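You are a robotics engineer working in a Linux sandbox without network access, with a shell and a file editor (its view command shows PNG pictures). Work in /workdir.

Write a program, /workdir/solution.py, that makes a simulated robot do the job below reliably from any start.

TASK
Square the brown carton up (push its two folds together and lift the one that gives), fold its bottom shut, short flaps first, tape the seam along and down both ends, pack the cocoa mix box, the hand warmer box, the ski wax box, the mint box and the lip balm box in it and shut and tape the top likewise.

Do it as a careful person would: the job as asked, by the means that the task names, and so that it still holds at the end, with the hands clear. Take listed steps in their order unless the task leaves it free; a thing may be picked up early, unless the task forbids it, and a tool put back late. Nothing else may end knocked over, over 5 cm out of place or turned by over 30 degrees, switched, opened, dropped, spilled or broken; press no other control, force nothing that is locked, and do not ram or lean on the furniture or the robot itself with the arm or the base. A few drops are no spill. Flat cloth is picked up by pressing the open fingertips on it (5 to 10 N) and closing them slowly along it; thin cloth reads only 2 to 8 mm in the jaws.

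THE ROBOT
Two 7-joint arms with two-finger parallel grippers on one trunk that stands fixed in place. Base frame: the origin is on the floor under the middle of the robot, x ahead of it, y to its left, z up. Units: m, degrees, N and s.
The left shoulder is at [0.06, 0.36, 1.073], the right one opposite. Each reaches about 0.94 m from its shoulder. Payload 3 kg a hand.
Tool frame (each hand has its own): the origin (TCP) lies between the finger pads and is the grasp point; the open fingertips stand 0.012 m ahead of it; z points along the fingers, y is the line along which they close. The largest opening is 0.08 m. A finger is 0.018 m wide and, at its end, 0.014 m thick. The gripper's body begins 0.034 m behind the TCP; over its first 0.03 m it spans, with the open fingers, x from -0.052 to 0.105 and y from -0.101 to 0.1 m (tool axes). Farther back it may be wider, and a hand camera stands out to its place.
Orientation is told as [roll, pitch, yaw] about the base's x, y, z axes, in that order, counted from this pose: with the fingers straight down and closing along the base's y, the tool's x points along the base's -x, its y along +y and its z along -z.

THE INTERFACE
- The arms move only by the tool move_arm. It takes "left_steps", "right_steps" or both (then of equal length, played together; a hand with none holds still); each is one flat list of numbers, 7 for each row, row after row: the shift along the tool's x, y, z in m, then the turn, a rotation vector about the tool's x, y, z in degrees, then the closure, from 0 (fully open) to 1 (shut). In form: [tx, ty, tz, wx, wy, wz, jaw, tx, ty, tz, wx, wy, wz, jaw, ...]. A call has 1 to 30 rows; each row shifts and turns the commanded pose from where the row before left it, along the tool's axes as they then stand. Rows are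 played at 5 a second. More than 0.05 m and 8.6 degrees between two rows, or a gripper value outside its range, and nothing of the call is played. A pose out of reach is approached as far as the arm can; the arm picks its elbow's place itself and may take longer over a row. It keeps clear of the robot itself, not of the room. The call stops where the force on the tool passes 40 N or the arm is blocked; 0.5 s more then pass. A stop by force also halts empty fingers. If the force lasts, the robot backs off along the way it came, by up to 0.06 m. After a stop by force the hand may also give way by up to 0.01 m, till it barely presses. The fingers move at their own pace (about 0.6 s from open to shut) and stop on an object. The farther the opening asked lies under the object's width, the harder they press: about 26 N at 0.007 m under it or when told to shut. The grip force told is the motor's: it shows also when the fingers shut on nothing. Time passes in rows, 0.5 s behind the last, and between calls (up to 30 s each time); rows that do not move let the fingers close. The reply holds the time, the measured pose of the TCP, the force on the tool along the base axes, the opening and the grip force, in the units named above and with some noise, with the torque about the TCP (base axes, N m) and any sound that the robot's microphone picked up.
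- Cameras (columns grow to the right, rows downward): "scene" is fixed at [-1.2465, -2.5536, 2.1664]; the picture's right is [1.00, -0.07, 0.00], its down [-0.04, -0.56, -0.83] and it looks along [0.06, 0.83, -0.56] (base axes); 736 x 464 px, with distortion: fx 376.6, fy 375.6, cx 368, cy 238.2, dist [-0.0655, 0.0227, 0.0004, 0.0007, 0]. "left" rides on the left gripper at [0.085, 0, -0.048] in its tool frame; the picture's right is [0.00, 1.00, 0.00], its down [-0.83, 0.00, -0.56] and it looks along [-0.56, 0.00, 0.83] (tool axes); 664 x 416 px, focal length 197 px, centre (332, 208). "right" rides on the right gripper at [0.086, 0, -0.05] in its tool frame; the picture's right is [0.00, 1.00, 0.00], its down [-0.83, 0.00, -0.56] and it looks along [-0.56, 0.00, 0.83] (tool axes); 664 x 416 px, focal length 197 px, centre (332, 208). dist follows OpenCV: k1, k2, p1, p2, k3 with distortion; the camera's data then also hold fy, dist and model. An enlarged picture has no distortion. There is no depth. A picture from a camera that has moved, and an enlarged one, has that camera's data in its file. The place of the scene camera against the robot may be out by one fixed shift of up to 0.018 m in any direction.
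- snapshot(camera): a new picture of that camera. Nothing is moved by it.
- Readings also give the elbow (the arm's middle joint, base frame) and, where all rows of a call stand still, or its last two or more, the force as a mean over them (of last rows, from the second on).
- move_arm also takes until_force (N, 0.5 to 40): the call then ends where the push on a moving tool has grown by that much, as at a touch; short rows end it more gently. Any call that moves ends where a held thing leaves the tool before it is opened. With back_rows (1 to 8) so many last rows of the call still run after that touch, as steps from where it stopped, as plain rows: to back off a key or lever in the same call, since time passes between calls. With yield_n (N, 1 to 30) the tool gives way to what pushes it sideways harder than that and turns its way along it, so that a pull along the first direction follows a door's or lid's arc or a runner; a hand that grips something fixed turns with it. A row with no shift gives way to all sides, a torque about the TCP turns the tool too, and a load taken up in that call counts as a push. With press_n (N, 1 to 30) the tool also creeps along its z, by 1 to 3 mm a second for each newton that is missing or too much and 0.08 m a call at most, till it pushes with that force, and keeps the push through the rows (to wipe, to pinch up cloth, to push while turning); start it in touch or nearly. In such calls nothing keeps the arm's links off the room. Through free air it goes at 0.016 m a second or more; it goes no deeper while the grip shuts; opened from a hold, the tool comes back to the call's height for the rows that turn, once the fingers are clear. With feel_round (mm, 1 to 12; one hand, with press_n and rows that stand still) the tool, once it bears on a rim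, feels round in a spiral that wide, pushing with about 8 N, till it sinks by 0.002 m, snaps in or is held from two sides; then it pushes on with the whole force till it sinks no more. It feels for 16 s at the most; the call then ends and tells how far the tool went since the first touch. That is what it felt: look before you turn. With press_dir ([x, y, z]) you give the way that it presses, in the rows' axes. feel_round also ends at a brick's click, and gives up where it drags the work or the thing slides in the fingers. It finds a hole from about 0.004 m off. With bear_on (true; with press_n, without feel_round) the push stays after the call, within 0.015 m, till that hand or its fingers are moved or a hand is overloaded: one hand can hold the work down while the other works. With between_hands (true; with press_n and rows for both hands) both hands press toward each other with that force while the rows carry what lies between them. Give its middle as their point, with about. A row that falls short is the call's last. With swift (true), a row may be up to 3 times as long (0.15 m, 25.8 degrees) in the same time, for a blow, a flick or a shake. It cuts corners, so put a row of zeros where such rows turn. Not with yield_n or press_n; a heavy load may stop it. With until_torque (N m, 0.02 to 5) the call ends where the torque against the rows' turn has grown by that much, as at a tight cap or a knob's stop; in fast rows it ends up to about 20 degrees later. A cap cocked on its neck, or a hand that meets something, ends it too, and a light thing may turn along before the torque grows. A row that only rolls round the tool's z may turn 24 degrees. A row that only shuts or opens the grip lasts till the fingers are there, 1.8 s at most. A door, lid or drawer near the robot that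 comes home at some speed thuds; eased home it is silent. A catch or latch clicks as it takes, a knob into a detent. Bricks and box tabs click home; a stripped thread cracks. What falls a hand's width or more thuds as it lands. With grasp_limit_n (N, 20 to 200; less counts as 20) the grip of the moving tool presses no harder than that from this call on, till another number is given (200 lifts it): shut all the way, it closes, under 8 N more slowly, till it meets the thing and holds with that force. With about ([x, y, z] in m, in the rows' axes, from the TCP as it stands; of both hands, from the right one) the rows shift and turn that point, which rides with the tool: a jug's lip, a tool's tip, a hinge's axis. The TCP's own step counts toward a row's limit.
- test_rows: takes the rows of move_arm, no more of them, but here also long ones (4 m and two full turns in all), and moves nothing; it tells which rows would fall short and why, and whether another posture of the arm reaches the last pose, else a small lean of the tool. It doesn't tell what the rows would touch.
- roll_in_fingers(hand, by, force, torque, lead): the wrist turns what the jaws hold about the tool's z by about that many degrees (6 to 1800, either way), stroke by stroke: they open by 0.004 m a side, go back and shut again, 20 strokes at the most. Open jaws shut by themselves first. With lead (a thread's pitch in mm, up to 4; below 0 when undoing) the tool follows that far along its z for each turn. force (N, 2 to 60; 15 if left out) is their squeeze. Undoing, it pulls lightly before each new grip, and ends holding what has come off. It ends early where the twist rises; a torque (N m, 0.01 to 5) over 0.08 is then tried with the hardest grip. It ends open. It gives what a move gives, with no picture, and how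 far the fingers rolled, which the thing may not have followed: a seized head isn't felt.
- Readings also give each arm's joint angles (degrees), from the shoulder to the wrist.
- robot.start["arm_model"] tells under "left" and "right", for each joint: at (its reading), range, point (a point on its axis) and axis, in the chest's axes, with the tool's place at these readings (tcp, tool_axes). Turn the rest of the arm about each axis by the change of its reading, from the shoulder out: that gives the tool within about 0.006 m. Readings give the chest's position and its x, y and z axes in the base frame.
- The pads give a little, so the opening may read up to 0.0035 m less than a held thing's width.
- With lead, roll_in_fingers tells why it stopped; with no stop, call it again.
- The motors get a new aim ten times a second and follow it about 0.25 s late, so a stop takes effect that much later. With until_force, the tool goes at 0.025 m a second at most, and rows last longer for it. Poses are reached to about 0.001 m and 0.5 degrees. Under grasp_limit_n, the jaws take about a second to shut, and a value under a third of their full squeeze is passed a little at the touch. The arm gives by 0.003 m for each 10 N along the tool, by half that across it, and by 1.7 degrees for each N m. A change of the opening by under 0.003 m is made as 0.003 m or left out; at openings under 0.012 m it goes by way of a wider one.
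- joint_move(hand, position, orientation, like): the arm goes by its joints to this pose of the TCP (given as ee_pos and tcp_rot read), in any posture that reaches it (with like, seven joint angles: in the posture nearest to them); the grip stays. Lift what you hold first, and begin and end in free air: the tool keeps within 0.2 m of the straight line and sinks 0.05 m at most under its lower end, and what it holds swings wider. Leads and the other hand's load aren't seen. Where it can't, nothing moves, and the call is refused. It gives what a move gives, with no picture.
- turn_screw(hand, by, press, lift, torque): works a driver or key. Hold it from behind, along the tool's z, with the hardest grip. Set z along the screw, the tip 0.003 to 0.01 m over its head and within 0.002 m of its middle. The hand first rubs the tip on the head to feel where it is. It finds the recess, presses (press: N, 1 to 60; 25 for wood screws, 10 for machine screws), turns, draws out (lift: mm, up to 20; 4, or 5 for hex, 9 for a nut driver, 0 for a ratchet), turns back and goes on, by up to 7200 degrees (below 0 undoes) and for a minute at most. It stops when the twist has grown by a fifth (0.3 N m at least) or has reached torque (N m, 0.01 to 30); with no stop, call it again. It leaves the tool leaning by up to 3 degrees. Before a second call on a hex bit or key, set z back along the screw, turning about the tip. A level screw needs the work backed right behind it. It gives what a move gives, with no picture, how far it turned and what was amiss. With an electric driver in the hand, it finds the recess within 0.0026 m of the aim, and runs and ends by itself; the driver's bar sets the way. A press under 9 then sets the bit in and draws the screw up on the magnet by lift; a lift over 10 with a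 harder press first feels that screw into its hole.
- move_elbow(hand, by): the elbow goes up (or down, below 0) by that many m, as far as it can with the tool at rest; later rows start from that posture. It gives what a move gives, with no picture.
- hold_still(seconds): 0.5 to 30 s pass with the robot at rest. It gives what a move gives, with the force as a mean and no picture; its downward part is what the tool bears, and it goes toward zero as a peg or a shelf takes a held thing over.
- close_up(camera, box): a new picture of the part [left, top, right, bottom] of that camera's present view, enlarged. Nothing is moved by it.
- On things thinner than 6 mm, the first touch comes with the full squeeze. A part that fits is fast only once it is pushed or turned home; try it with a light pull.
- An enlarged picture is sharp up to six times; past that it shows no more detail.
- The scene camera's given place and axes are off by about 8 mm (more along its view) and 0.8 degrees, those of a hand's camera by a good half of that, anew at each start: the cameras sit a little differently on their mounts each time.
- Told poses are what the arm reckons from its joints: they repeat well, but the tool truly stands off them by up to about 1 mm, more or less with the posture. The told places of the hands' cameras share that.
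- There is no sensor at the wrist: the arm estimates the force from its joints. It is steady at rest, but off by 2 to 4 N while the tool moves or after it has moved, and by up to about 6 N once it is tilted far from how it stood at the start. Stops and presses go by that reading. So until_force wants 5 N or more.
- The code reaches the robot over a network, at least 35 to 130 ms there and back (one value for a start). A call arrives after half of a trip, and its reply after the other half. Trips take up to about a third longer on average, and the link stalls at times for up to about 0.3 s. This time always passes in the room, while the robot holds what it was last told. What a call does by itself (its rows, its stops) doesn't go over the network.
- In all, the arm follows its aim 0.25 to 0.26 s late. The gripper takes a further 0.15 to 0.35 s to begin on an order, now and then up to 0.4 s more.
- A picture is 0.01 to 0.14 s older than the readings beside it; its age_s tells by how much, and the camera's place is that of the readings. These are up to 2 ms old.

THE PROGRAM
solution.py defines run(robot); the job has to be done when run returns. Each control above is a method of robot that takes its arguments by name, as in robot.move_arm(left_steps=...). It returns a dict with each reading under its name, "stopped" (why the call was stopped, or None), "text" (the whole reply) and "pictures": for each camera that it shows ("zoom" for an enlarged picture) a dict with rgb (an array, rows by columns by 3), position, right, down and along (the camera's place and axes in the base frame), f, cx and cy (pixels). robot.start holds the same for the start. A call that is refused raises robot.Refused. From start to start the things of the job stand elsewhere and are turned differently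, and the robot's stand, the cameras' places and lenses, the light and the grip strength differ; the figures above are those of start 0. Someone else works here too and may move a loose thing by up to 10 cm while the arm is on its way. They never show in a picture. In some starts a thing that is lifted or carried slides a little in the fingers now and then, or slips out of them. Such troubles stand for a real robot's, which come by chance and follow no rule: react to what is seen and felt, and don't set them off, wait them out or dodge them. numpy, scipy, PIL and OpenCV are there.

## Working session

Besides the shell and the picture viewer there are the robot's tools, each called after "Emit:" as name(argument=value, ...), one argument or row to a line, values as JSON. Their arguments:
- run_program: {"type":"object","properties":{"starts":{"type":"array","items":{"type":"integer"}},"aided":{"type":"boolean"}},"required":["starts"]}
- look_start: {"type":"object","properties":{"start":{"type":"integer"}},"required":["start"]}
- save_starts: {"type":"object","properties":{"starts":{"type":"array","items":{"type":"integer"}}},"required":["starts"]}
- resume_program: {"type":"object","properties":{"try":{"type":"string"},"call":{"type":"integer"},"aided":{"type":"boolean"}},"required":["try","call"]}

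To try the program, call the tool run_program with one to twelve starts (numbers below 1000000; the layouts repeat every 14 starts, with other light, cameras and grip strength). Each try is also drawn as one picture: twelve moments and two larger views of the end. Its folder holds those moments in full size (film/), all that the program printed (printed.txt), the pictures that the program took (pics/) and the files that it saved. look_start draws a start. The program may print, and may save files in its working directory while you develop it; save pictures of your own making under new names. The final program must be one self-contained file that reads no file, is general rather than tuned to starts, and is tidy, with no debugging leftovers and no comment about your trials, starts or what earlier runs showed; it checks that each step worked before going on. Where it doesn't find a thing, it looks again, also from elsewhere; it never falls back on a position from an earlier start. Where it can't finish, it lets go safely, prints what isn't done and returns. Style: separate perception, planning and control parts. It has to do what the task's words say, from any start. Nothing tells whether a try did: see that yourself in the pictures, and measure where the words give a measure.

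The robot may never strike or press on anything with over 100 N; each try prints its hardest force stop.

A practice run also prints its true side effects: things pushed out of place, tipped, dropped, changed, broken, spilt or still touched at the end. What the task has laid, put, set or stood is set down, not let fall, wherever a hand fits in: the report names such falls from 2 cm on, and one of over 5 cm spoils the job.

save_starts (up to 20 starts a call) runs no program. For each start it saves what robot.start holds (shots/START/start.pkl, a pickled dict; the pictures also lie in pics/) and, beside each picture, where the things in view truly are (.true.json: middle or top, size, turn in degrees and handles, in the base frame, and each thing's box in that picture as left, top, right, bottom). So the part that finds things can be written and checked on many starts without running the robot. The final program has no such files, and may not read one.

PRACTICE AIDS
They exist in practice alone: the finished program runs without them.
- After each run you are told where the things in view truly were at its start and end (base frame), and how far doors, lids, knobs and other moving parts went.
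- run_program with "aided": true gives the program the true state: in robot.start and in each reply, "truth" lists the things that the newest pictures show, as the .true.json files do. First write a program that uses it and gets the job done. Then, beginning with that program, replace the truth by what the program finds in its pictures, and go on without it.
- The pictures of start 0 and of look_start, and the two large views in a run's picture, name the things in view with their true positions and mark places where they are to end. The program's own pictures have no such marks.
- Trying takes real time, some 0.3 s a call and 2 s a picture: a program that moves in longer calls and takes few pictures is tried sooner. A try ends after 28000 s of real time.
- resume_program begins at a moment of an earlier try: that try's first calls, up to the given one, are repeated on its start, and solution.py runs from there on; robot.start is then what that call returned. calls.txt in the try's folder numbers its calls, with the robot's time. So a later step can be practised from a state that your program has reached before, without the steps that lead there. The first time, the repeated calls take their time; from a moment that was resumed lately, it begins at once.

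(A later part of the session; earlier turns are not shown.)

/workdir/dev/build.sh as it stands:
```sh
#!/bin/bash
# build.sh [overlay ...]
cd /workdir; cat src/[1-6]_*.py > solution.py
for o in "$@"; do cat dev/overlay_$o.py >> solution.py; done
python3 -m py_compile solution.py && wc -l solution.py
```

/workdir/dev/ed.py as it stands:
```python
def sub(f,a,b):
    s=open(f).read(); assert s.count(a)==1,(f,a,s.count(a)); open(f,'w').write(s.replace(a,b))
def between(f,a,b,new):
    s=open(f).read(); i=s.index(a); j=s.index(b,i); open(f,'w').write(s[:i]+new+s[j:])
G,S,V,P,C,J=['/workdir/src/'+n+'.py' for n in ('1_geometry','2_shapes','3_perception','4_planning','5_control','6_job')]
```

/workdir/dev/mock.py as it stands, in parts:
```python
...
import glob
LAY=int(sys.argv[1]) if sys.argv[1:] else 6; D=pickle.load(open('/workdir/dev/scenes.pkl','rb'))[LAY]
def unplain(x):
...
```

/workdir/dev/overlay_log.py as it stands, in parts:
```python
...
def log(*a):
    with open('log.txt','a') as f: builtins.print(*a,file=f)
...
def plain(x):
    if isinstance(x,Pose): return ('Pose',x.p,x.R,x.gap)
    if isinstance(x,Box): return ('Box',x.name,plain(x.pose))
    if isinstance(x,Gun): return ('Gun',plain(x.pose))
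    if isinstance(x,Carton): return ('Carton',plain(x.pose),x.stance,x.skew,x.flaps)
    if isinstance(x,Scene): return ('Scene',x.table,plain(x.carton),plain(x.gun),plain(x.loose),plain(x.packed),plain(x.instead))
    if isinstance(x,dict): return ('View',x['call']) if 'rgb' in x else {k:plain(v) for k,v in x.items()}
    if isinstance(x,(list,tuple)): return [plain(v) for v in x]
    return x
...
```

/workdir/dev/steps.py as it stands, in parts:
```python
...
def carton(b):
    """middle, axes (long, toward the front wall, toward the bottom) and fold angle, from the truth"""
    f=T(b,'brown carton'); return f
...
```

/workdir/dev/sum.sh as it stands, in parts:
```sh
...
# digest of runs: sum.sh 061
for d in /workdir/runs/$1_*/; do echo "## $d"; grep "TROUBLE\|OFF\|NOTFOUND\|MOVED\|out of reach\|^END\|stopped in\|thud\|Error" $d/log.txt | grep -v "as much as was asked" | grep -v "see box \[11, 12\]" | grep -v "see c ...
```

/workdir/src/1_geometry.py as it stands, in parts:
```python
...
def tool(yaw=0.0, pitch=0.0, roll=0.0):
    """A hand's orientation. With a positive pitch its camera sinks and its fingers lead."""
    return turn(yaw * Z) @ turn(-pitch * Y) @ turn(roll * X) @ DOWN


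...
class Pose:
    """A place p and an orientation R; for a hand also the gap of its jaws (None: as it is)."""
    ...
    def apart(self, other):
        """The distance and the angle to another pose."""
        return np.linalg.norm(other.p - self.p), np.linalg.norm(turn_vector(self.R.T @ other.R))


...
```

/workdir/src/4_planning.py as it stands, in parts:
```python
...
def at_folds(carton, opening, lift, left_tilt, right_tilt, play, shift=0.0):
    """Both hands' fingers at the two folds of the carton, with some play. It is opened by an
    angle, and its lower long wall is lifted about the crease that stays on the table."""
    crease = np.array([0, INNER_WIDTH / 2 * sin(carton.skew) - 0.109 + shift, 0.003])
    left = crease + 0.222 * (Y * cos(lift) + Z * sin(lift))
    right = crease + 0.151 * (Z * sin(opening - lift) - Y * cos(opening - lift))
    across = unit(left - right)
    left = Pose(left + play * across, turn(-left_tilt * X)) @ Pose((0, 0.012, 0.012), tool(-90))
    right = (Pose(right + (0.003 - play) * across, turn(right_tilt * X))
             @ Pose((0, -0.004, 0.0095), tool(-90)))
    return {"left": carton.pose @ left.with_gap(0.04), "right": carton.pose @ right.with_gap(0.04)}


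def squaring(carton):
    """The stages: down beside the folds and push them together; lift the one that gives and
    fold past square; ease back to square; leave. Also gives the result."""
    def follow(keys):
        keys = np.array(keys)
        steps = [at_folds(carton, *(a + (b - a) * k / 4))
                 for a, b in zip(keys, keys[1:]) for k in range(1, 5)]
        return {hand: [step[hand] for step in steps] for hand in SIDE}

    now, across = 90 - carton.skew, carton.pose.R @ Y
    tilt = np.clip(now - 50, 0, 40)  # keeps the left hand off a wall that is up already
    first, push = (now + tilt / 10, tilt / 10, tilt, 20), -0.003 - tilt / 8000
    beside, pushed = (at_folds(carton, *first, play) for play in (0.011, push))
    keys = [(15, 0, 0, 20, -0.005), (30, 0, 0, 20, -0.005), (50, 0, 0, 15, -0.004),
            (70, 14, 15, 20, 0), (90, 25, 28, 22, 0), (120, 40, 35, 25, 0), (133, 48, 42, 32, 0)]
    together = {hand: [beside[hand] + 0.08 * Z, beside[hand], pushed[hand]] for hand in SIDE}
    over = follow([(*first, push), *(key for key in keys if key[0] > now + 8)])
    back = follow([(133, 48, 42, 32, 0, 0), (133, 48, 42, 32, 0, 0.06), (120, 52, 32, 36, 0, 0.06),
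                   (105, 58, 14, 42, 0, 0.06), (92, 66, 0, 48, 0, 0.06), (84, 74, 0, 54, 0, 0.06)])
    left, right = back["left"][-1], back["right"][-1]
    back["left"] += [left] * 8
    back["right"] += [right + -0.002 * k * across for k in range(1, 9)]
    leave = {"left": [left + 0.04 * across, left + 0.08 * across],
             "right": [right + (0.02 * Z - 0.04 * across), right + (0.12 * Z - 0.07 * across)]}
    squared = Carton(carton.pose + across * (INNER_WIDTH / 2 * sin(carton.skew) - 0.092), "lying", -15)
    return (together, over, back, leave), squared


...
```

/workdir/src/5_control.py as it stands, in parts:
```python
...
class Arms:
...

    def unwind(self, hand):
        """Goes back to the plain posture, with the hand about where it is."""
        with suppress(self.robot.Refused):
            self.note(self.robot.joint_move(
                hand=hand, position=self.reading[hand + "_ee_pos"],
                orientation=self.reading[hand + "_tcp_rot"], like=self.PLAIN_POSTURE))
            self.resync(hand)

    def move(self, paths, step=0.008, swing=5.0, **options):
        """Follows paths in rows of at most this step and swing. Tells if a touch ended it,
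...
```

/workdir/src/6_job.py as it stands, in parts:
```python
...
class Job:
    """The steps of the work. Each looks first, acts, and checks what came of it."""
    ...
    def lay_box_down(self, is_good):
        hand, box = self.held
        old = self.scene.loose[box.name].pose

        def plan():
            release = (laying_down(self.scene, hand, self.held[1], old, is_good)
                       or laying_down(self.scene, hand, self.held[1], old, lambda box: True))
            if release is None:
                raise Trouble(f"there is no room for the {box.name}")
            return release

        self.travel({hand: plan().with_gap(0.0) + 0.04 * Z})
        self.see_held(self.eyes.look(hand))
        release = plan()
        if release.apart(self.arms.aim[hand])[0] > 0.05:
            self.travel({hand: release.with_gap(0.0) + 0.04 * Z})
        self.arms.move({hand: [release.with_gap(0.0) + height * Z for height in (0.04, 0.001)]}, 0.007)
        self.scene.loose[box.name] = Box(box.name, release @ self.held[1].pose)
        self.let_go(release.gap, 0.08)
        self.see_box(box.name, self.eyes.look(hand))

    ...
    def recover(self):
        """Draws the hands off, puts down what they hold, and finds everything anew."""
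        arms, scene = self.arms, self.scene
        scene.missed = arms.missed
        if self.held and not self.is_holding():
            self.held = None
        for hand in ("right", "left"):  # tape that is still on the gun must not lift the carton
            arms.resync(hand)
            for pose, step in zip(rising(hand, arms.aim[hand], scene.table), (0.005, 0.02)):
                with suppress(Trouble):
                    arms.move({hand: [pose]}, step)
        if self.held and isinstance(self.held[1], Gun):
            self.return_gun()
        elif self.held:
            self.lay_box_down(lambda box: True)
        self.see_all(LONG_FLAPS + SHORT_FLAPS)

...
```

```bash
cd /workdir; grep -A44 "^  112 " runs/071_start4/log.txt | grep -v "see box\|see gun" | sed 's/stops so far.*N//; s/\[0,0,0,0,0,0,0,0\]//; s/approached as far as the arm can//; s/ r\[[^q]*q\[[^]]*\]//' | cut -c1-250 | head -40
```

```text
  112 t213.9 take_box>take_hold l[762,202,821]F[1,-2,-2]w51 q[2,49,14,83,-14,49,20] l wall87 [725,-76,742]-114/0
  113 t219.5 lay_box_down>travel l[640,150,811]F[0,-1,-1]w51 q[15,34,5,112,-6,35,84] l wall87 [725,-76,742]-114/0
   see held [114]: hand warmer box[641,153,791] yaw-119.8 tilt0 ag0.97 moved[-3,-1,-7][0,0,0]  
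  115 t226.4 shift>lay_box_down l[640,152,815]F[0,-1,0]w51 q[83,83,-80,106,86,78,119]  [749,-65,742]-131/0 left hand out of reach, : row 17 (row 17: joint 7 at its end (1 is at the shoulder); short by 0.0 m and 4.0 degrees)
  116 t227.1 shift>lay_box_down l[640,152,814]F[0,-1,0]w51 q[84,88,-82,106,90,82,118]  [749,-65,742]-131/0 left hand out of reach, : row 1 (row 1: joint 7 at its end (1 is at the shoulder); short by 0.0 m and 5.0 degrees)
TROUBLE square the carton up the left arm cannot reach a pose
== recover (call 116)
  117 t228.2 wait>wait   [749,-65,742]-131/0
  118 t229.5 _logged_recover>recover l[640,152,834]F[1,-2,-3]w51 q[84,87,-84,106,88,84,118]  [750,-65,747]-131/3
  119 t232.2 _logged_recover>recover l[640,152,1032]F[0,-1,-2]w51 q[78,93,-113,100,89,113,119]  [754,-68,742]-132/0
  120 t237.5 lay_box_down>travel l[763,198,818]F[0,0,2]w51 q[59,84,-77,78,81,79,-18]  [754,-68,742]-132/0
   see held [121]: hand warmer box[766,199,797] yaw-179.9 tilt0 ag0.97 moved[0,0,0][0,0,0]  
  122 t240.4 recover>lay_box_down l[763,198,779]F[0,0,0]w51 q[57,84,-72,77,79,74,-18]  [754,-68,742]-132/0
  123 t241.7 let_go>grip l[763,198,779]F[0,0,1]w74 q[57,84,-72,77,79,74,-18]  [754,-68,742]-132/0
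  124 t243.5 lay_box_down>let_go l[762,198,859]F[0,0,-1]w74 q[59,78,-76,79,75,79,-18]  [754,-68,742]-132/0
  126 t246.2 search>travel l[677,99,1089]F[0,0,1]w80 q[72,57,-88,82,68,100,-16]  [754,-68,742]-132/0
   see carton [127, 128]: flat[753,-69,739] yaw-41.5 skew1.4  ag0.78 MOVED 0.032 18  
  129 t248.9 park>travel l[560,280,1079]F[0,-1,0]w80 q[93,62,-108,121,58,90,-32] 
  132 t253.8 unwind>unwind l[560,280,1080]F[0,-1,1]w80 q[2,-8,7,126,1,61,8]  [754,-68,742]-132/0
== square the carton up (call 132, t 253.8)
  133 t258.6 approach>travel l[773,98,936]F[-1,-1,0]w40 q[7,70,22,29,5,95,-82]  [754,-68,742]-132/0 left hand out of reach, : row 17 (row 17: the arm is stretched; short by 0.02 m and 7.0 degrees)
TROUBLE square the carton up the left arm cannot reach a pose
== recover (call 133)
  134 t259.9 _logged_recover>recover  [754,-68,742]-132/0
  135 t260.7 _logged_recover>recover  [754,-68,742]-132/0
  136 t262.2 _logged_recover>recover l[772,98,956]F[-2,0,0]w40 q[7,71,24,25,4,98,-80]  [754,-68,742]-132/0
  137 t263.9 _logged_recover>recover l[735,111,1043]F[-1,0,2]w40 q[-3,49,31,56,4,91,-79]  [754,-68,742]-132/0
  138 t267.9 search>travel l[706,108,1089]F[0,0,0]w80 q[7,28,14,78,6,76,12]  [754,-68,742]-132/0
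   see carton [139, 140]: flat[753,-69,739] yaw-41.5 skew1.4  ag0.78  
  141 t270.6 park>travel l[560,281,1079]F[1,-2,2]w80 q[0,-8,9,126,2,61,8] 
== square the carton up (call 143, t 270.6)
  144 t275.8 approach>travel l[773,98,936]F[-2,0,1]w40 q[7,72,24,25,4,97,-81]  [754,-68,742]-132/0 left hand out of reach, : row 17 (row 17: the arm is stretched; short by 0.021 m and 7.0 degrees)
```

```bash
cd /workdir; grep -A14 "^  144 " runs/071_start4/log.txt | grep -v "see box\|see gun" | sed 's/stops so far.*N//; s/\[0,0,0,0,0,0,0,0\]//; s/approached as far as the arm can//' | cut -c1-330 | tail -12
```

```text
  145 t277.4 _logged_recover>recover r[649,-210,1023]F[1,0,-4]w41 q[-2,8,15,120,12,40,110]  [754,-68,742]-132/0
  146 t278.1 _logged_recover>recover r[649,-210,1037]F[1,-1,-3]w41 q[-2,7,15,120,12,42,110]  [754,-68,742]-132/0
  147 t279.6 _logged_recover>recover l[772,99,956]F[-2,-1,1]w40 q[6,70,26,27,2,97,-80]  [754,-68,742]-132/0
  148 t281.0 _logged_recover>recover l[752,107,1009]F[-2,0,1]w40 q[11,76,27,6,1,111,-78]  [754,-68,742]-132/0 left hand out of reach, : row 4 (row 4: joint 4 at its end (1 is at the shoulder); short by 0.019 m and 0.0 degrees)
  149 t282.5 search>travel l[752,106,1011]F[-2,-2,1]w80 q[11,76,26,6,0,111,-75] r[650,-211,1040]F[0,0,-2]w80 q[-3,7,15,118,11,44,104]  [754,-68,742]-132/0 left hand out of reach, : row 2 (row 2: joint 4 at its end (1 is at the shoulder); short by 0.004 m and 3.0 degrees)
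TROUBLE recover the left arm cannot reach a pose
== recover (call 149)
  150 t283.8 _logged_recover>recover l[752,106,1032]F[-1,-1,1]w80 q[10,72,27,10,1,110,-74]  [754,-68,742]-132/0
  151 t284.8 _logged_recover>recover l[746,109,1041]F[0,0,1]w80 q[11,74,27,5,1,114,-74]  [754,-68,742]-132/0 left hand out of reach, : row 2 (row 2: joint 4 at its end (1 is at the shoulder); short by 0.015 m and 0.0 degrees)
  152 t285.8 search>travel l[746,109,1042]F[-2,0,1]w80 q[10,73,26,8,1,113,-71] r[651,-212,1044]F[0,0,-3]w80 q[-3,7,16,117,11,45,97]  [754,-68,742]-132/0 left hand out of reach, : row 2 (row 2: joint 4 at its end (1 is at the shoulder); short by 0.003 m and 3.0 degrees)
TROUBLE recover the left arm cannot reach a pose
== recover (call 152)
```

```bash
cd /workdir; cat > /tmp/e.py <<'E'
import sys; sys.path.insert(0,'/workdir/dev')
from ed import *
sub(J,'if release.apart(self.arms.aim[hand])[0] > 0.05:','if np.greater(release.apart(self.arms.aim[hand]), (0.05, 25)).any():')
sub(J,'''                    arms.move({hand: [pose]}, step)
''','''                    arms.move({hand: [pose]}, step)
            if arms.is_overstretched(hand):
                arms.unwind(hand)
''')
sub(C,'''    def unwind(self, hand):''','''    def is_overstretched(self, hand):
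        """Whether the elbow has gone past straight, from where rows cannot bend it again."""
        return self.reading[hand + "_joint angles"][3] < 30

    def unwind(self, hand):''')
sub(P,'''             @ Pose((0, -0.004, 0.0095), tool(-90)))''','''             @ Pose((0, -0.004, np.interp(carton.skew, (30, 70), (0.018, 0.0095))), tool(-90)))''')
E
python3 /tmp/e.py; cat dev/resume.py; cat > dev/overlay_exp.py <<'E'

_steps2=Job.steps
def _exp_steps(s):
    st=_steps2(s); return st[:[w for w,_ in st].index("stand the carton bottom up")]
Job.steps=_exp_steps
E
```

```text
# resume.py RUN_NUMBER CALL : appends an overlay that restores the job's state as it was at that call
import sys,glob,pickle,base64
a=sys.argv[1].split("_"); d=glob.glob(f"/workdir/runs/{int(a[0]):03d}_"+("start"+a[1] if len(a)>1 else "*")+"/")[0]; D=pickle.load(open(d+"dev.pkl","rb"))
if len(sys.argv)<3: print({k:v[0] for k,v in D['states'].items()}); sys.exit()
c=int(sys.argv[2]); blob=base64.b64encode(pickle.dumps(D['states'][c])).decode()
open('/workdir/solution.py','a').write(f'''

import base64
def unplain(x):
    if isinstance(x,tuple) and x and isinstance(x[0],str):
        k=x[0]
        if k=='Pose': return Pose(*x[1:])
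        if k in('Box','Gun','Carton','Scene'): return globals()[k](*[unplain(v) for v in x[1:]])
    if isinstance(x,dict): return {{k:unplain(v) for k,v in x.items()}}
    if isinstance(x,list): return [unplain(v) for v in x]
    return x
_all_steps=Job.steps
def _resumed(s):
    what,scene,home,mounts=pickle.loads(base64.b64decode("{blob}"))
    s.scene,s.gun_home=unplain(scene),unplain(home); DEV['call']={c}
    if mounts is not None: s.eyes.mounts=unplain(mounts)
    steps=_all_steps(s); return steps[[w for w,_ in steps].index(what):]
Job.steps=_resumed
''')
print(d,c,D['states'][c][0])
```

```bash
cd /workdir; sed -i "s/plain(x.packed),plain(x.instead))/plain(x.packed),plain(x.instead),[],plain(x.leaflet))/; s/    if isinstance(x,Gun): return ('Gun',plain(x.pose))/&\n    if isinstance(x,Leaflet): return ('Leaflet',plain(x.pose))/" dev/overlay_log.py; sed -i "s/('Box','Gun','Carton','Scene')/('Box','Gun','Carton','Scene','Leaflet')/" dev/*.py; sed -i "s/DEV\['call'\]={c}/DEV['call']={c}; s.surveyed=True/" dev/resume.py; python3 dev/resume.py 71_13; dev/build.sh log check exp;  python3 dev/resume.py 71_13 62
```

```text
{0: 'find the things', 16: 'make room for the carton', 30: 'square the carton up', 62: 'square the carton up', 110: 'square the carton up', 144: 'square the carton up', 162: 'stand the carton bottom up'}
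2485 solution.py
/workdir/runs/071_start13/ 62 square the carton up
```

Emit:
resume_program(
  try="071_start13",
  call=62,
  aided=true,
)

```text
start 13: the program ran to its end; ended at 353 s after 102 calls; force stops 1, the hardest at 62 N; side effects: none; picture: runs/072_start13/film.png
truly, at the start (base frame, m): brown carton middle [0.731, -0.002, 0.742], turned -99.0 degrees; cocoa mix box middle [0.866, 0.187, 0.758], turned -17.0 degrees; brown carton inside top [0.687, 0.005, 0.818], turned -99.0 degrees; hand warmer box middle [0.672, 0.302, 0.758], turned -157.0 degrees; ski wax box middle [0.637, 0.188, 0.754], turned 47.0 degrees; mint box middle [0.763, -0.333, 0.752], turned -29.0 degrees; lip balm box middle [0.88, -0.3, 0.751], turned -141.0 degrees; brown carton left bottom flap middle [0.652, 0.046, 0.748], turned to 0.0 degrees (shut 90.0, open 0.0); brown carton front bottom flap middle [0.643, 0.012, 0.742], turned to 0.0 degrees (shut 90.0, open 0.0); brown carton left wall middle [0.736, 0.032, 0.748], turned to 2.0 degrees (shut 90.0, open 0.0)
truly, at the end (base frame, m): brown carton middle [0.687, -0.102, 0.84], turned -107.0 degrees; cocoa mix box middle [0.814, 0.249, 0.758], turned 0.0 degrees; brown carton inside top [0.625, -0.154, 0.875], turned -107.0 degrees; hand warmer box middle [0.672, 0.302, 0.758], turned -157.0 degrees; ski wax box middle [0.637, 0.188, 0.754], turned 47.0 degrees; mint box middle [0.763, -0.339, 0.752], turned -26.0 degrees; lip balm box middle [0.74, -0.423, 0.751], turned 90.0 degrees; brown carton back wall middle [0.643, -0.246, 0.869], turned to 106.7 degrees (shut 90.0, open 0.0); brown carton back bottom flap middle [0.558, -0.22, 0.869], turned to -0.1 degrees (shut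 90.0, open 0.0); brown carton back top flap middle [0.728, -0.272, 0.869], turned to -1.3 degrees (shut 90.0, open 0.0); brown carton left wall middle [0.68, -0.126, 0.955], turned to 73.3 degrees (shut 90.0, open 0.0); brown carton left bottom flap middle [0.599, -0.101, 0.955], turned to -0.4 degrees (shut 90.0, open 0.0); brown carton left top flap middle [0.761, -0.15, 0.954], turned to 0.0 degrees (shut 90.0, open 0.0); brown carton right wall middle [0.651, -0.222, 0.755], turned to 73.3 degrees (shut 90.0, open 0.0); brown carton right bottom flap middle [0.569, -0.197, 0.755], turned to 0.7 degrees (shut 90.0, open 0.0); brown carton front bottom flap middle [0.602, -0.076, 0.841], turned to 0.8 degrees (shut 90.0, open 0.0)
truly, parts that move: brown carton left bottom flap turns from 90 (shut) to 0 (open) degrees: 0 at the start, -0.4 to 0.1 on the way, -0.4 at the end; brown carton front bottom flap turns from 90 (shut) to 0 (open) degrees: 0 at the start, 0 to 0.9 on the way, 0.8 at the end; brown carton left wall turns from 90 (shut) to 0 (open) degrees: 2 at the start, 2 to 135 on the way, 73.3 at the end; brown carton right bottom flap turns from 90 (shut) to 0 (open) degrees: -0 at the start, -0 to 0.7 on the way, 0.7 at the end; brown carton back bottom flap turns from 90 (shut) to 0 (open) degrees: 0 at the start, -0.1 to 0.3 on the way, -0.1 at the end; brown carton right wall turns from 90 (shut) to 0 (open) degrees: 2 at the start, 2 to 135 on the way, 73.3 at the end; brown carton back wall turns from 90 (shut) to 0 (open) degrees: 178 at the start, 45 to 178 on the way, 106.7 at the end; brown carton right top flap turns from 90 (shut) to 0 (open) degrees: -0 at the start, -0 to 2.8 on the way, 1.6 at the end
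Trying to square the carton up: stopped in row 16 (right hand): the force on the tool passed its limit at 62 N (the readings are from after the stop); the commanded pose is now the measured one.
Trying to square the carton up: the carton has not stayed square.
```

```bash
cd /workdir; cat > dev/sq.sh <<'E'
grep "==\|drag\|see carton\|square \|TROUBLE\|out of" $1/log.txt | sed 's/ q\[[^]]*\]//g; s/stops so far.*N//; s/\[0,0,0,0,0,0,0,0\]//' | cut -c1-160
E
bash dev/sq.sh runs/072_start13 | head -30; bash dev/sq.sh runs/070_start13 | sed -n '/== square/,/== stand/p'
```

```text
== square the carton up (call 62, t 0)
  96 t185.0 attempt>square l[767,75,756]F[0,1,4]w39 r[671,-182,914]F[1,0,-1]w40 l wall87 [716,-57,742]-111/0
  97 t187.6 attempt>square l[762,62,764]F[2,4,-1]w39 r[678,-168,908]F[0,-1,5]w40  [717,-57,742]-111/0
  98 t191.2 attempt>square l[744,12,902]F[-1,1,-2]w39 r[670,-187,910]F[1,1,0]w40 l wall81 [707,-87,742]-111/0  (the readings are from after the stop); the comma
TROUBLE square the carton up stopped in row 16 (right hand): the force on the tool passed its limit at 62 N (the readings are from after the stop); the commande
== recover (call 98)
   see carton [104, 105]: flat[704,-97,740] yaw-20.5 skew9.6  ag0.82 MOVED 0.048 0  
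== square the carton up (call 108, t 205.2)
  113 t213.2 attempt>square l[756,44,755]F[-4,0,5]w39 r[656,-228,911]F[1,0,-1]w40 l wall81 [707,-87,742]-111/0 
  114 t215.6 attempt>square l[751,31,762]F[0,4,0]w40 r[661,-214,906]F[-3,-1,7]w40 l wall83 [707,-87,742]-111/0 
  115 t220.2 attempt>square l[727,-32,908]F[-1,1,-1]w40 r[662,-211,907]F[2,-1,-2]w40 l wall70 [708,-87,742]-111/0 
  117 t237.3 attempt>square l[720,-49,962]F[2,-1,-1]w40 r[636,-279,800]F[1,1,2]w40 l wall16 [706,-87,760]-110/8 
  118 t239.8 attempt>square l[716,-63,967]F[1,0,0]w40 r[629,-300,779]F[2,0,0]w40 bT-3 rT3 [689,-103,753]-107/5 
  119 t243.0 attempt>square l[744,11,966]F[2,-1,0]w40 r[609,-351,897]F[2,-1,0]w40 l wall22 [685,-113,742]-107/0 
   see carton [121, 122]: flat[666,-178,740] yaw-17.0 skew67.7  ag0.78 MOVED 0.012 4  
TROUBLE square the carton up the carton has not stayed square
== recover (call 122)
   see carton [124, 125]: flat[665,-178,740] yaw-17.1 skew67.5  ag0.82  
== square the carton up (call 139, t 269.2)
  144 t276.5 attempt>square l[725,18,754]F[1,-1,-1]w40 r[609,-364,810]F[1,1,0]w40 l wall22 [685,-113,742]-107/0 
  145 t278.6 attempt>square l[722,10,755]F[5,7,1]w40 r[612,-355,809]F[-2,-9,4]w40 l wall22 [687,-104,742]-107/0 
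  146 t285.1 attempt>square l[706,-47,900]F[1,2,0]w40 r[646,-239,899]F[1,-2,-3]w40 l wall130 [677,-135,819]-107/45 
  147 t286.1 attempt>square l[702,-56,910]F[1,3,-2]w40 r[648,-235,900]F[1,-3,-1]w40 l wall135 [675,-140,824]-107/48 
  149 t303.2 attempt>square l[697,-74,964]F[1,1,1]w40 r[627,-304,795]F[3,-1,-1]w40  [683,-116,846]-107/71 
  150 t305.8 attempt>square l[692,-88,969]F[0,-1,2]w40 r[621,-324,774]F[2,0,-1]w40 l wall84 [679,-122,850]-103/75 
  151 t308.9 attempt>square l[716,-12,969]F[1,-2,-1]w40 r[605,-375,894]F[1,0,-2]w40 l wall73 [687,-102,840]-107/63 
   see carton [153, 154]: None 4s NOTFOUND 
   see carton [156, 157]: None 7s NOTFOUND 
   see carton [159, 160]: None 7s NOTFOUND 
   see carton [162, 163]: lying[662,-188,740] yaw-16.3 skew-17.9  ag0.47 MOVED 0.012 1 7s 
== square the carton up (call 16, t 28.7)
  21 t39.1 attempt>square l[753,133,755]F[2,0,0]w40 r[689,-273,756]F[1,-1,-1]w40  [731,-2,742]-99/0
  22 t41.1 attempt>square l[752,124,755]F[1,8,-1]w40 r[691,-263,756]F[0,-10,0]w40  [733,6,742]-99/0
  23 t47.7 attempt>square l[748,100,854]F[1,3,-2]w40 r[706,-169,892]F[-1,-4,3]w40 l wall99 [730,-9,795]-99/29
  24 t50.3 attempt>square l[741,56,908]F[1,6,-2]w40 r[713,-129,899]F[0,-4,-1]w40 l wall135 [727,-31,824]-99/48
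  26 t67.4 attempt>square l[738,38,963]F[1,0,0]w40 r[701,-199,794]F[2,-1,-2]w40  [730,-6,846]-99/71
  27 t69.9 attempt>square l[735,23,968]F[2,-1,0]w40 r[698,-220,774]F[3,0,0]w40 l wall80 [727,-25,852]-99/80
  28 t73.1 attempt>square l[748,101,967]F[1,0,0]w40 r[689,-272,893]F[2,2,-1]w40 l wall80 [727,-25,852]-99/80
   see carton [30, 31]: lying[716,-100,740] yaw-9.2 skew-9.5  ag0.77  
== stand the carton bottom up (call 33, t 81.4)
```

```bash
cd /workdir; sed -i 's/(30, 70), (0.018, 0.0095)/(30, 70), (0.001, 0.0095)/' src/4_planning.py; dev/build.sh log check exp;  python3 dev/resume.py 71_13 62
```

```text
2485 solution.py
/workdir/runs/071_start13/ 62 square the carton up
```

Emit:
resume_program(
  try="071_start13",
  call=62,
  aided=true,
)

```text
start 13: the program ran to its end; ended at 333 s after 103 calls; force stops 2, the hardest at 57 N; side effects: none; picture: runs/073_start13/film.png
truly, at the start (base frame, m): brown carton middle [0.731, -0.002, 0.742], turned -99.0 degrees; cocoa mix box middle [0.866, 0.187, 0.758], turned -17.0 degrees; brown carton inside top [0.687, 0.005, 0.818], turned -99.0 degrees; hand warmer box middle [0.672, 0.302, 0.758], turned -157.0 degrees; ski wax box middle [0.637, 0.188, 0.754], turned 47.0 degrees; mint box middle [0.763, -0.333, 0.752], turned -29.0 degrees; lip balm box middle [0.88, -0.3, 0.751], turned -141.0 degrees; brown carton left bottom flap middle [0.652, 0.046, 0.748], turned to 0.0 degrees (shut 90.0, open 0.0); brown carton front bottom flap middle [0.643, 0.012, 0.742], turned to 0.0 degrees (shut 90.0, open 0.0); brown carton left wall middle [0.736, 0.032, 0.748], turned to 2.0 degrees (shut 90.0, open 0.0)
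truly, at the end (base frame, m): brown carton middle [0.668, -0.115, 0.742], turned -133.0 degrees; cocoa mix box middle [0.813, 0.248, 0.758], turned 0.0 degrees; brown carton inside top [0.636, -0.085, 0.818], turned -133.0 degrees; hand warmer box middle [0.672, 0.302, 0.758], turned -157.0 degrees; ski wax box middle [0.637, 0.188, 0.754], turned 47.0 degrees; mint box middle [0.763, -0.333, 0.752], turned -29.0 degrees; lip balm box middle [0.741, -0.424, 0.751], turned 91.0 degrees; brown carton right top flap middle [0.656, -0.253, 0.819], turned to 0.0 degrees (shut 90.0, open 0.0); brown carton right wall middle [0.594, -0.195, 0.819], turned to 92.4 degrees (shut 90.0, open 0.0); brown carton back top flap middle [0.737, -0.172, 0.895], turned to 0.7 degrees (shut 90.0, open 0.0); brown carton back wall middle [0.672, -0.111, 0.895], turned to 87.6 degrees (shut 90.0, open 0.0); brown carton right bottom flap middle [0.532, -0.136, 0.819], turned to -0.0 degrees (shut 90.0, open 0.0); brown carton back bottom flap middle [0.608, -0.05, 0.895], turned to 0.6 degrees (shut 90.0, open 0.0); brown carton left bottom flap middle [0.685, 0.027, 0.819], turned to 0.2 degrees (shut 90.0, open 0.0); brown carton front top flap middle [0.733, -0.176, 0.743], turned to 1.2 degrees (shut 90.0, open 0.0); brown carton left wall middle [0.747, -0.032, 0.819], turned to 92.4 degrees (shut 90.0, open 0.0)
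truly, parts that move: brown carton left bottom flap turns from 90 (shut) to 0 (open) degrees: 0 at the start, 0 to 0.2 on the way, 0.2 at the end; brown carton front bottom flap turns from 90 (shut) to 0 (open) degrees: 0 at the start, 0 to 0.8 on the way, 0.7 at the end; brown carton left wall turns from 90 (shut) to 0 (open) degrees: 2 at the start, 2 to 135 on the way, 92.4 at the end; brown carton right wall turns from 90 (shut) to 0 (open) degrees: 87.1 at the start, 87.1 to 135 on the way, 92.4 at the end; brown carton back bottom flap turns from 90 (shut) to 0 (open) degrees: 0.3 at the start, 0.3 to 0.6 on the way, 0.6 at the end; brown carton right bottom flap turns from 90 (shut) to 0 (open) degrees: -0 at the start, -0 to -0 on the way, -0 at the end; brown carton right top flap turns from 90 (shut) to 0 (open) degrees: -0 at the start, -0 to -0 on the way, 0 at the end; brown carton back wall turns from 90 (shut) to 0 (open) degrees: 92.9 at the start, 45 to 92.9 on the way, 87.6 at the end
Trying to square the carton up: stopped in row 17 (right hand): the force on the tool passed its limit at 44 N (the readings are from after the stop); the commanded pose is now the measured one.
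Trying to square the carton up: stopped in row 15 (right hand): the force on the tool passed its limit at 57 N (the readings are from after the stop); the commanded pose is now the measured one.
Trying to square the carton up: the left arm cannot reach a pose.
Trying to square the carton up: the left arm cannot reach a pose.
Trying to square the carton up: the left arm cannot reach a pose.
Not done: square the carton up.
```

```bash
cd /workdir; bash dev/sq.sh runs/073_start13 | head -14
```

```text
== square the carton up (call 62, t 0)
  96 t185.2 attempt>square l[767,75,756]F[-2,2,6]w39 r[673,-177,906]F[-3,1,15]w40 l wall87 [716,-57,742]-111/0
  97 t187.8 attempt>square l[763,66,763]F[4,9,-2]w39 r[679,-161,906]F[-8,0,31]w40 l wall95 [717,-58,744]-110/1
  98 t191.7 attempt>square l[740,3,908]F[3,10,-1]w39 r[675,-175,902]F[-8,-8,19]w40 l wall135 [706,-88,817]-110/43
  100 t206.1 attempt>square l[752,35,928]F[1,2,1]w39 r[675,-184,890]F[0,-4,4]w40 l wall114 [725,-48,815]-110/42  (the readings are from after the stop); the com
TROUBLE square the carton up stopped in row 17 (right hand): the force on the tool passed its limit at 44 N (the readings are from after the stop); the commande
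== recover (call 100)
   see carton [106, 107]: flat[683,-95,740] yaw-29.4 skew-0.6  ag0.85 MOVED 0.046 9  
== square the carton up (call 110, t 219.7)
  115 t228.4 attempt>square l[754,24,760]F[-7,1,10]w40 r[626,-199,907]F[-3,3,18]w40  [681,-98,742]-120/0 
  116 t231.0 attempt>square l[747,18,766]F[7,13,0]w40 r[634,-184,905]F[-9,2,33]w40 l wall100 [680,-99,744]-119/1 
  117 t234.7 attempt>square l[714,-42,911]F[6,11,-3]w40 r[623,-208,902]F[-9,-8,22]w40 l wall135 [666,-127,817]-119/43 
  119 t248.8 attempt>square l[733,-9,926]F[1,3,-1]w40 r[628,-206,894]F[-2,-6,10]w40 l wall119 [691,-91,814]-119/41  (the readings are from after the stop); the 
TROUBLE square the carton up stopped in row 15 (right hand): the force on the tool passed its limit at 57 N (the readings are from after the stop); the commande
```

```bash
cd /workdir; cat > /tmp/e.py <<'E'
import sys; sys.path.insert(0,'/workdir/dev')
from ed import *
sub(P,'np.interp(carton.skew, (30, 70), (0.001, 0.0095))','0.0095')
between(P,'    tilt = np.clip(now - 50','    keys = [(15, 0, 0','''    steep = np.clip(now / 40 - 1, 0, 1)  # the hands have to come round walls that are up already
    first = (now + 4 * steep, 4 * steep, 38 * steep, 20 - 15 * steep)
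    beside, pushed = (at_folds(carton, *first, play) for play in (0.011 + 0.016 * steep, -0.003))
    for poses, lower in ((beside, 0.018), (pushed, 0.003)):
        poses["right"] += -lower * steep * Z
    beside["left"] += 0.01 * steep * Z
''')
sub(P,'(*first, push)','(*first, -0.003)')
E
python3 /tmp/e.py; dev/build.sh log check exp;  python3 dev/resume.py 71_13 62
```

```text
2488 solution.py
/workdir/runs/071_start13/ 62 square the carton up
```

Emit:
resume_program(
  try="071_start13",
  call=62,
  aided=true,
)

```text
start 13: the program ran to its end; ended at 226 s after 46 calls; force stops 0; side effects: none; picture: runs/074_start13/film.png
truly, at the start (base frame, m): brown carton middle [0.731, -0.002, 0.742], turned -99.0 degrees; cocoa mix box middle [0.866, 0.187, 0.758], turned -17.0 degrees; brown carton inside top [0.687, 0.005, 0.818], turned -99.0 degrees; hand warmer box middle [0.672, 0.302, 0.758], turned -157.0 degrees; ski wax box middle [0.637, 0.188, 0.754], turned 47.0 degrees; mint box middle [0.763, -0.333, 0.752], turned -29.0 degrees; lip balm box middle [0.88, -0.3, 0.751], turned -141.0 degrees; brown carton left bottom flap middle [0.652, 0.046, 0.748], turned to 0.0 degrees (shut 90.0, open 0.0); brown carton front bottom flap middle [0.643, 0.012, 0.742], turned to 0.0 degrees (shut 90.0, open 0.0); brown carton left wall middle [0.736, 0.032, 0.748], turned to 2.0 degrees (shut 90.0, open 0.0)
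truly, at the end (base frame, m): brown carton middle [0.714, -0.064, 0.848], turned -110.0 degrees; cocoa mix box middle [0.813, 0.275, 0.758], turned 0.0 degrees; brown carton inside top [0.647, -0.117, 0.871], turned -110.0 degrees; hand warmer box middle [0.672, 0.302, 0.758], turned -157.0 degrees; ski wax box middle [0.637, 0.188, 0.754], turned 47.0 degrees; mint box middle [0.763, -0.333, 0.752], turned -29.0 degrees; lip balm box middle [0.741, -0.423, 0.751], turned 92.0 degrees; brown carton back wall middle [0.661, -0.208, 0.849], turned to 107.3 degrees (shut 90.0, open 0.0); brown carton back bottom flap middle [0.577, -0.177, 0.849], turned to 0.3 degrees (shut 90.0, open 0.0); brown carton back top flap middle [0.744, -0.239, 0.849], turned to 0.3 degrees (shut 90.0, open 0.0); brown carton left wall middle [0.699, -0.105, 0.956], turned to 72.7 degrees (shut 90.0, open 0.0); brown carton left bottom flap middle [0.619, -0.076, 0.955], turned to 0.1 degrees (shut 90.0, open 0.0); brown carton left top flap middle [0.778, -0.135, 0.956], turned to 0.1 degrees (shut 90.0, open 0.0); brown carton front bottom flap middle [0.631, -0.033, 0.848], turned to 0.8 degrees (shut 90.0, open 0.0); brown carton right wall middle [0.676, -0.167, 0.742], turned to 72.7 degrees (shut 90.0, open 0.0); brown carton right bottom flap middle [0.596, -0.137, 0.742], turned to 0.0 degrees (shut 90.0, open 0.0)
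truly, parts that move: brown carton left bottom flap turns from 90 (shut) to 0 (open) degrees: 0 at the start, 0 to 0.1 on the way, 0.1 at the end; brown carton front bottom flap turns from 90 (shut) to 0 (open) degrees: 0 at the start, 0 to 0.8 on the way, 0.8 at the end; brown carton left wall turns from 90 (shut) to 0 (open) degrees: 2 at the start, 2 to 135 on the way, 72.7 at the end; brown carton right wall turns from 90 (shut) to 0 (open) degrees: 87.1 at the start, 72.7 to 135 on the way, 72.7 at the end; brown carton back bottom flap turns from 90 (shut) to 0 (open) degrees: 0.3 at the start, 0.3 to 0.3 on the way, 0.3 at the end; brown carton right bottom flap turns from 90 (shut) to 0 (open) degrees: -0 at the start, -0 to -0 on the way, 0 at the end; brown carton right top flap turns from 90 (shut) to 0 (open) degrees: -0 at the start, -0 to -0 on the way, 0 at the end; brown carton back wall turns from 90 (shut) to 0 (open) degrees: 92.9 at the start, 45 to 107.3 on the way, 107.3 at the end
```

```bash
cd /workdir; bash dev/sq.sh runs/074_start13 | head -12
```

```text
== square the carton up (call 62, t 0)
  96 t185.6 attempt>square l[773,88,759]F[-1,1,2]w39 r[668,-190,897]F[0,-1,-2]w40 l wall87 [716,-57,742]-111/0
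  97 t188.9 attempt>square l[763,64,763]F[1,3,-3]w39 r[677,-167,896]F[0,-1,0]w40 l wall94 [715,-60,742]-110/0
  98 t192.7 attempt>square l[739,0,910]F[2,7,-1]w39 r[674,-178,900]F[-1,-6,-1]w40 l wall135 [706,-88,819]-110/45
  100 t209.8 attempt>square l[732,-18,966]F[2,1,2]w39 r[649,-243,794]F[1,-2,-2]w40 l wall88 [717,-55,844]-110/68
  101 t212.4 attempt>square l[727,-32,970]F[1,-1,0]w39 r[642,-263,773]F[1,-1,-3]w40 l wall73 [714,-64,848]-110/73
  102 t215.6 attempt>square l[755,42,970]F[1,0,-1]w39 r[622,-313,892]F[2,0,-3]w40 l wall73 [714,-64,848]-110/73
   see carton [104, 105]: lying[689,-136,740] yaw-20.1 skew-16.9  ag0.77  
```

```bash
cd /workdir; awk 'length>100 {print FILENAME":"FNR": "$0}' src/*.py | sed 's/src\///; s/_[a-z]*.py//'
```

```text
2:36: SIDE_PLATE = [Block(level(x, y, -0.028, yaw), (length, width, 0.002)) for x, y, yaw, length, width in (
2:37:     (-0.125, 0.045, 0, 0.114, 0.066), (-0.089, 0.013, -9, 0.184, 0.028), (-0.047, 0.033, -40, 0.105, 0.03))]
2:64:                    (0.01, (-0.001, 0.017), (-0.008, TIP + 0.001)), (0.012, (0, 0.03), (-0.04, -0.008)))]
3:57:             has = ramp(-np.abs(nearest(hue, middle) - middle), -half, 6) * ramp(saturation, least * np.minimum(1, 1.7 - value), 0.14)
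3:154:         contrast = np.where(is_free[:, None], np.linalg.norm(change, axis=2), 1.3 * np.abs(change_of_value))
3:163:                              > np.maximum(0.3 + 0.15 * is_free, contrast[:, 18:].max(axis=1) - 0.1)))
3:176:         points = (self.view.camera @ mount).inverse() @ in_room(blocks, self.numbers, self.samples)[0]
3:186:         return np.concatenate([outline.gaps(blocks, outline.view.mount.inverse() @ mounts[outline.view.hand]
3:200:             weights = trust / (1 + ((now + slopes @ step) / (scale * shrink)) ** 2) / (4 * scale ** 2)
3:212:                                           (outline.inside > -0.1).sum()) for outline in outlines], axis=0)
3:229:     thing = replace(thing, pose=frame @ Pose(change[:3], turn(change[3:6])) @ frame.inverse() @ thing.pose)
3:231:         thing = replace(thing, skew=thing.skew + change[6], flaps=thing.flaps + np.pad(change[7:], (0, 4)))
3:236:     change = solve(views, lambda x: (changed(thing, x, frame).parts(), None), np.array(spread), reaches)
3:256:     grid = np.stack(np.meshgrid(np.arange(0.5, 1.02, 0.012), np.arange(-0.7, 0.55, 0.012), 0), axis=-1)
3:294:         rise, changes = changes[0] + (table or scene.table) - scene.table, changes[1:].reshape(-1, 6)
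3:303:     spread = np.r_[0 if table else 0.02, (0.004, 0.004, 0.008, 0.5, 0.5, 0.5) * 2, ON_TABLE * len(things)]
3:371:         return -0.008 < rise and (rise < 0.008 or clearance(box.blocks()[0].surface(), others) < 0.01)
4:175:     squared = Carton(carton.pose + across * (INNER_WIDTH / 2 * sin(carton.skew) - 0.092), "lying", -15)
4:240:         if most < FULL_STRETCH - 0.02 * (share > 0) and moved.pose.apart(best)[1] < 20 - 4 * (share > 0):
4:249:         fingers = Pose((-nearer, 0, 2 * carton.middle.p[2] - 2 * scene.table + TIP), tool(), FULL_GAP)
4:387:     arc = [(SEAM_END - 0.002 + 0.014 * cos(angle), 0.014 * sin(angle) - 0.002, FAR_SLOPE - angle / 5)
4:534:             gap = min((width + 2 * FINGER_HALF * abs(sin(askew))) / cos(askew) + PICK_PLAY, FULL_GAP)
4:624:         return all(clearance(way, other.blocks()) > min(clearance(points, other.blocks()) - 0.001, 0.006)
4:628:     for distance, heading in product((0.03, 0.045, 0.06, 0.09, 0.12, 0.15, 0.2, 0.25), range(0, 360, 10)):
4:673:         before, after = (np.linalg.norm(each.bulk().pose.p[:2] - GUN_PLACE) for each in (gun, dragged))
4:691:         pinch = Pose(end, np.column_stack([side * np.cross(across, fingers), side * across, fingers]), 0.055)
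6:126:             self.travel({hand: carton.pose @ Pose((0, 0.16 * side, 0.26), tool(-side * yaw, 10), FULL_GAP)
6:184:         box = scene.loose[name] = self.search(name, lambda views: find_box(views, name, scene), views)
6:325:         self.arms.move({hand: [release.with_gap(0.0) + height * Z for height in (0.04, 0.001)]}, 0.007)
6:339:             for hand, way in self.approach_carton(lambda carton: sliding(self.scene, moved)).items():
6:349:             arms.move(self.approach_carton(lambda carton: part(squaring(carton)[0][0], 0, 2)), 0.012)
6:452:         far, seam, near = map(arms.sounds_of, (self.tape_far_wall, self.tape_seam, self.tape_near_wall))
```

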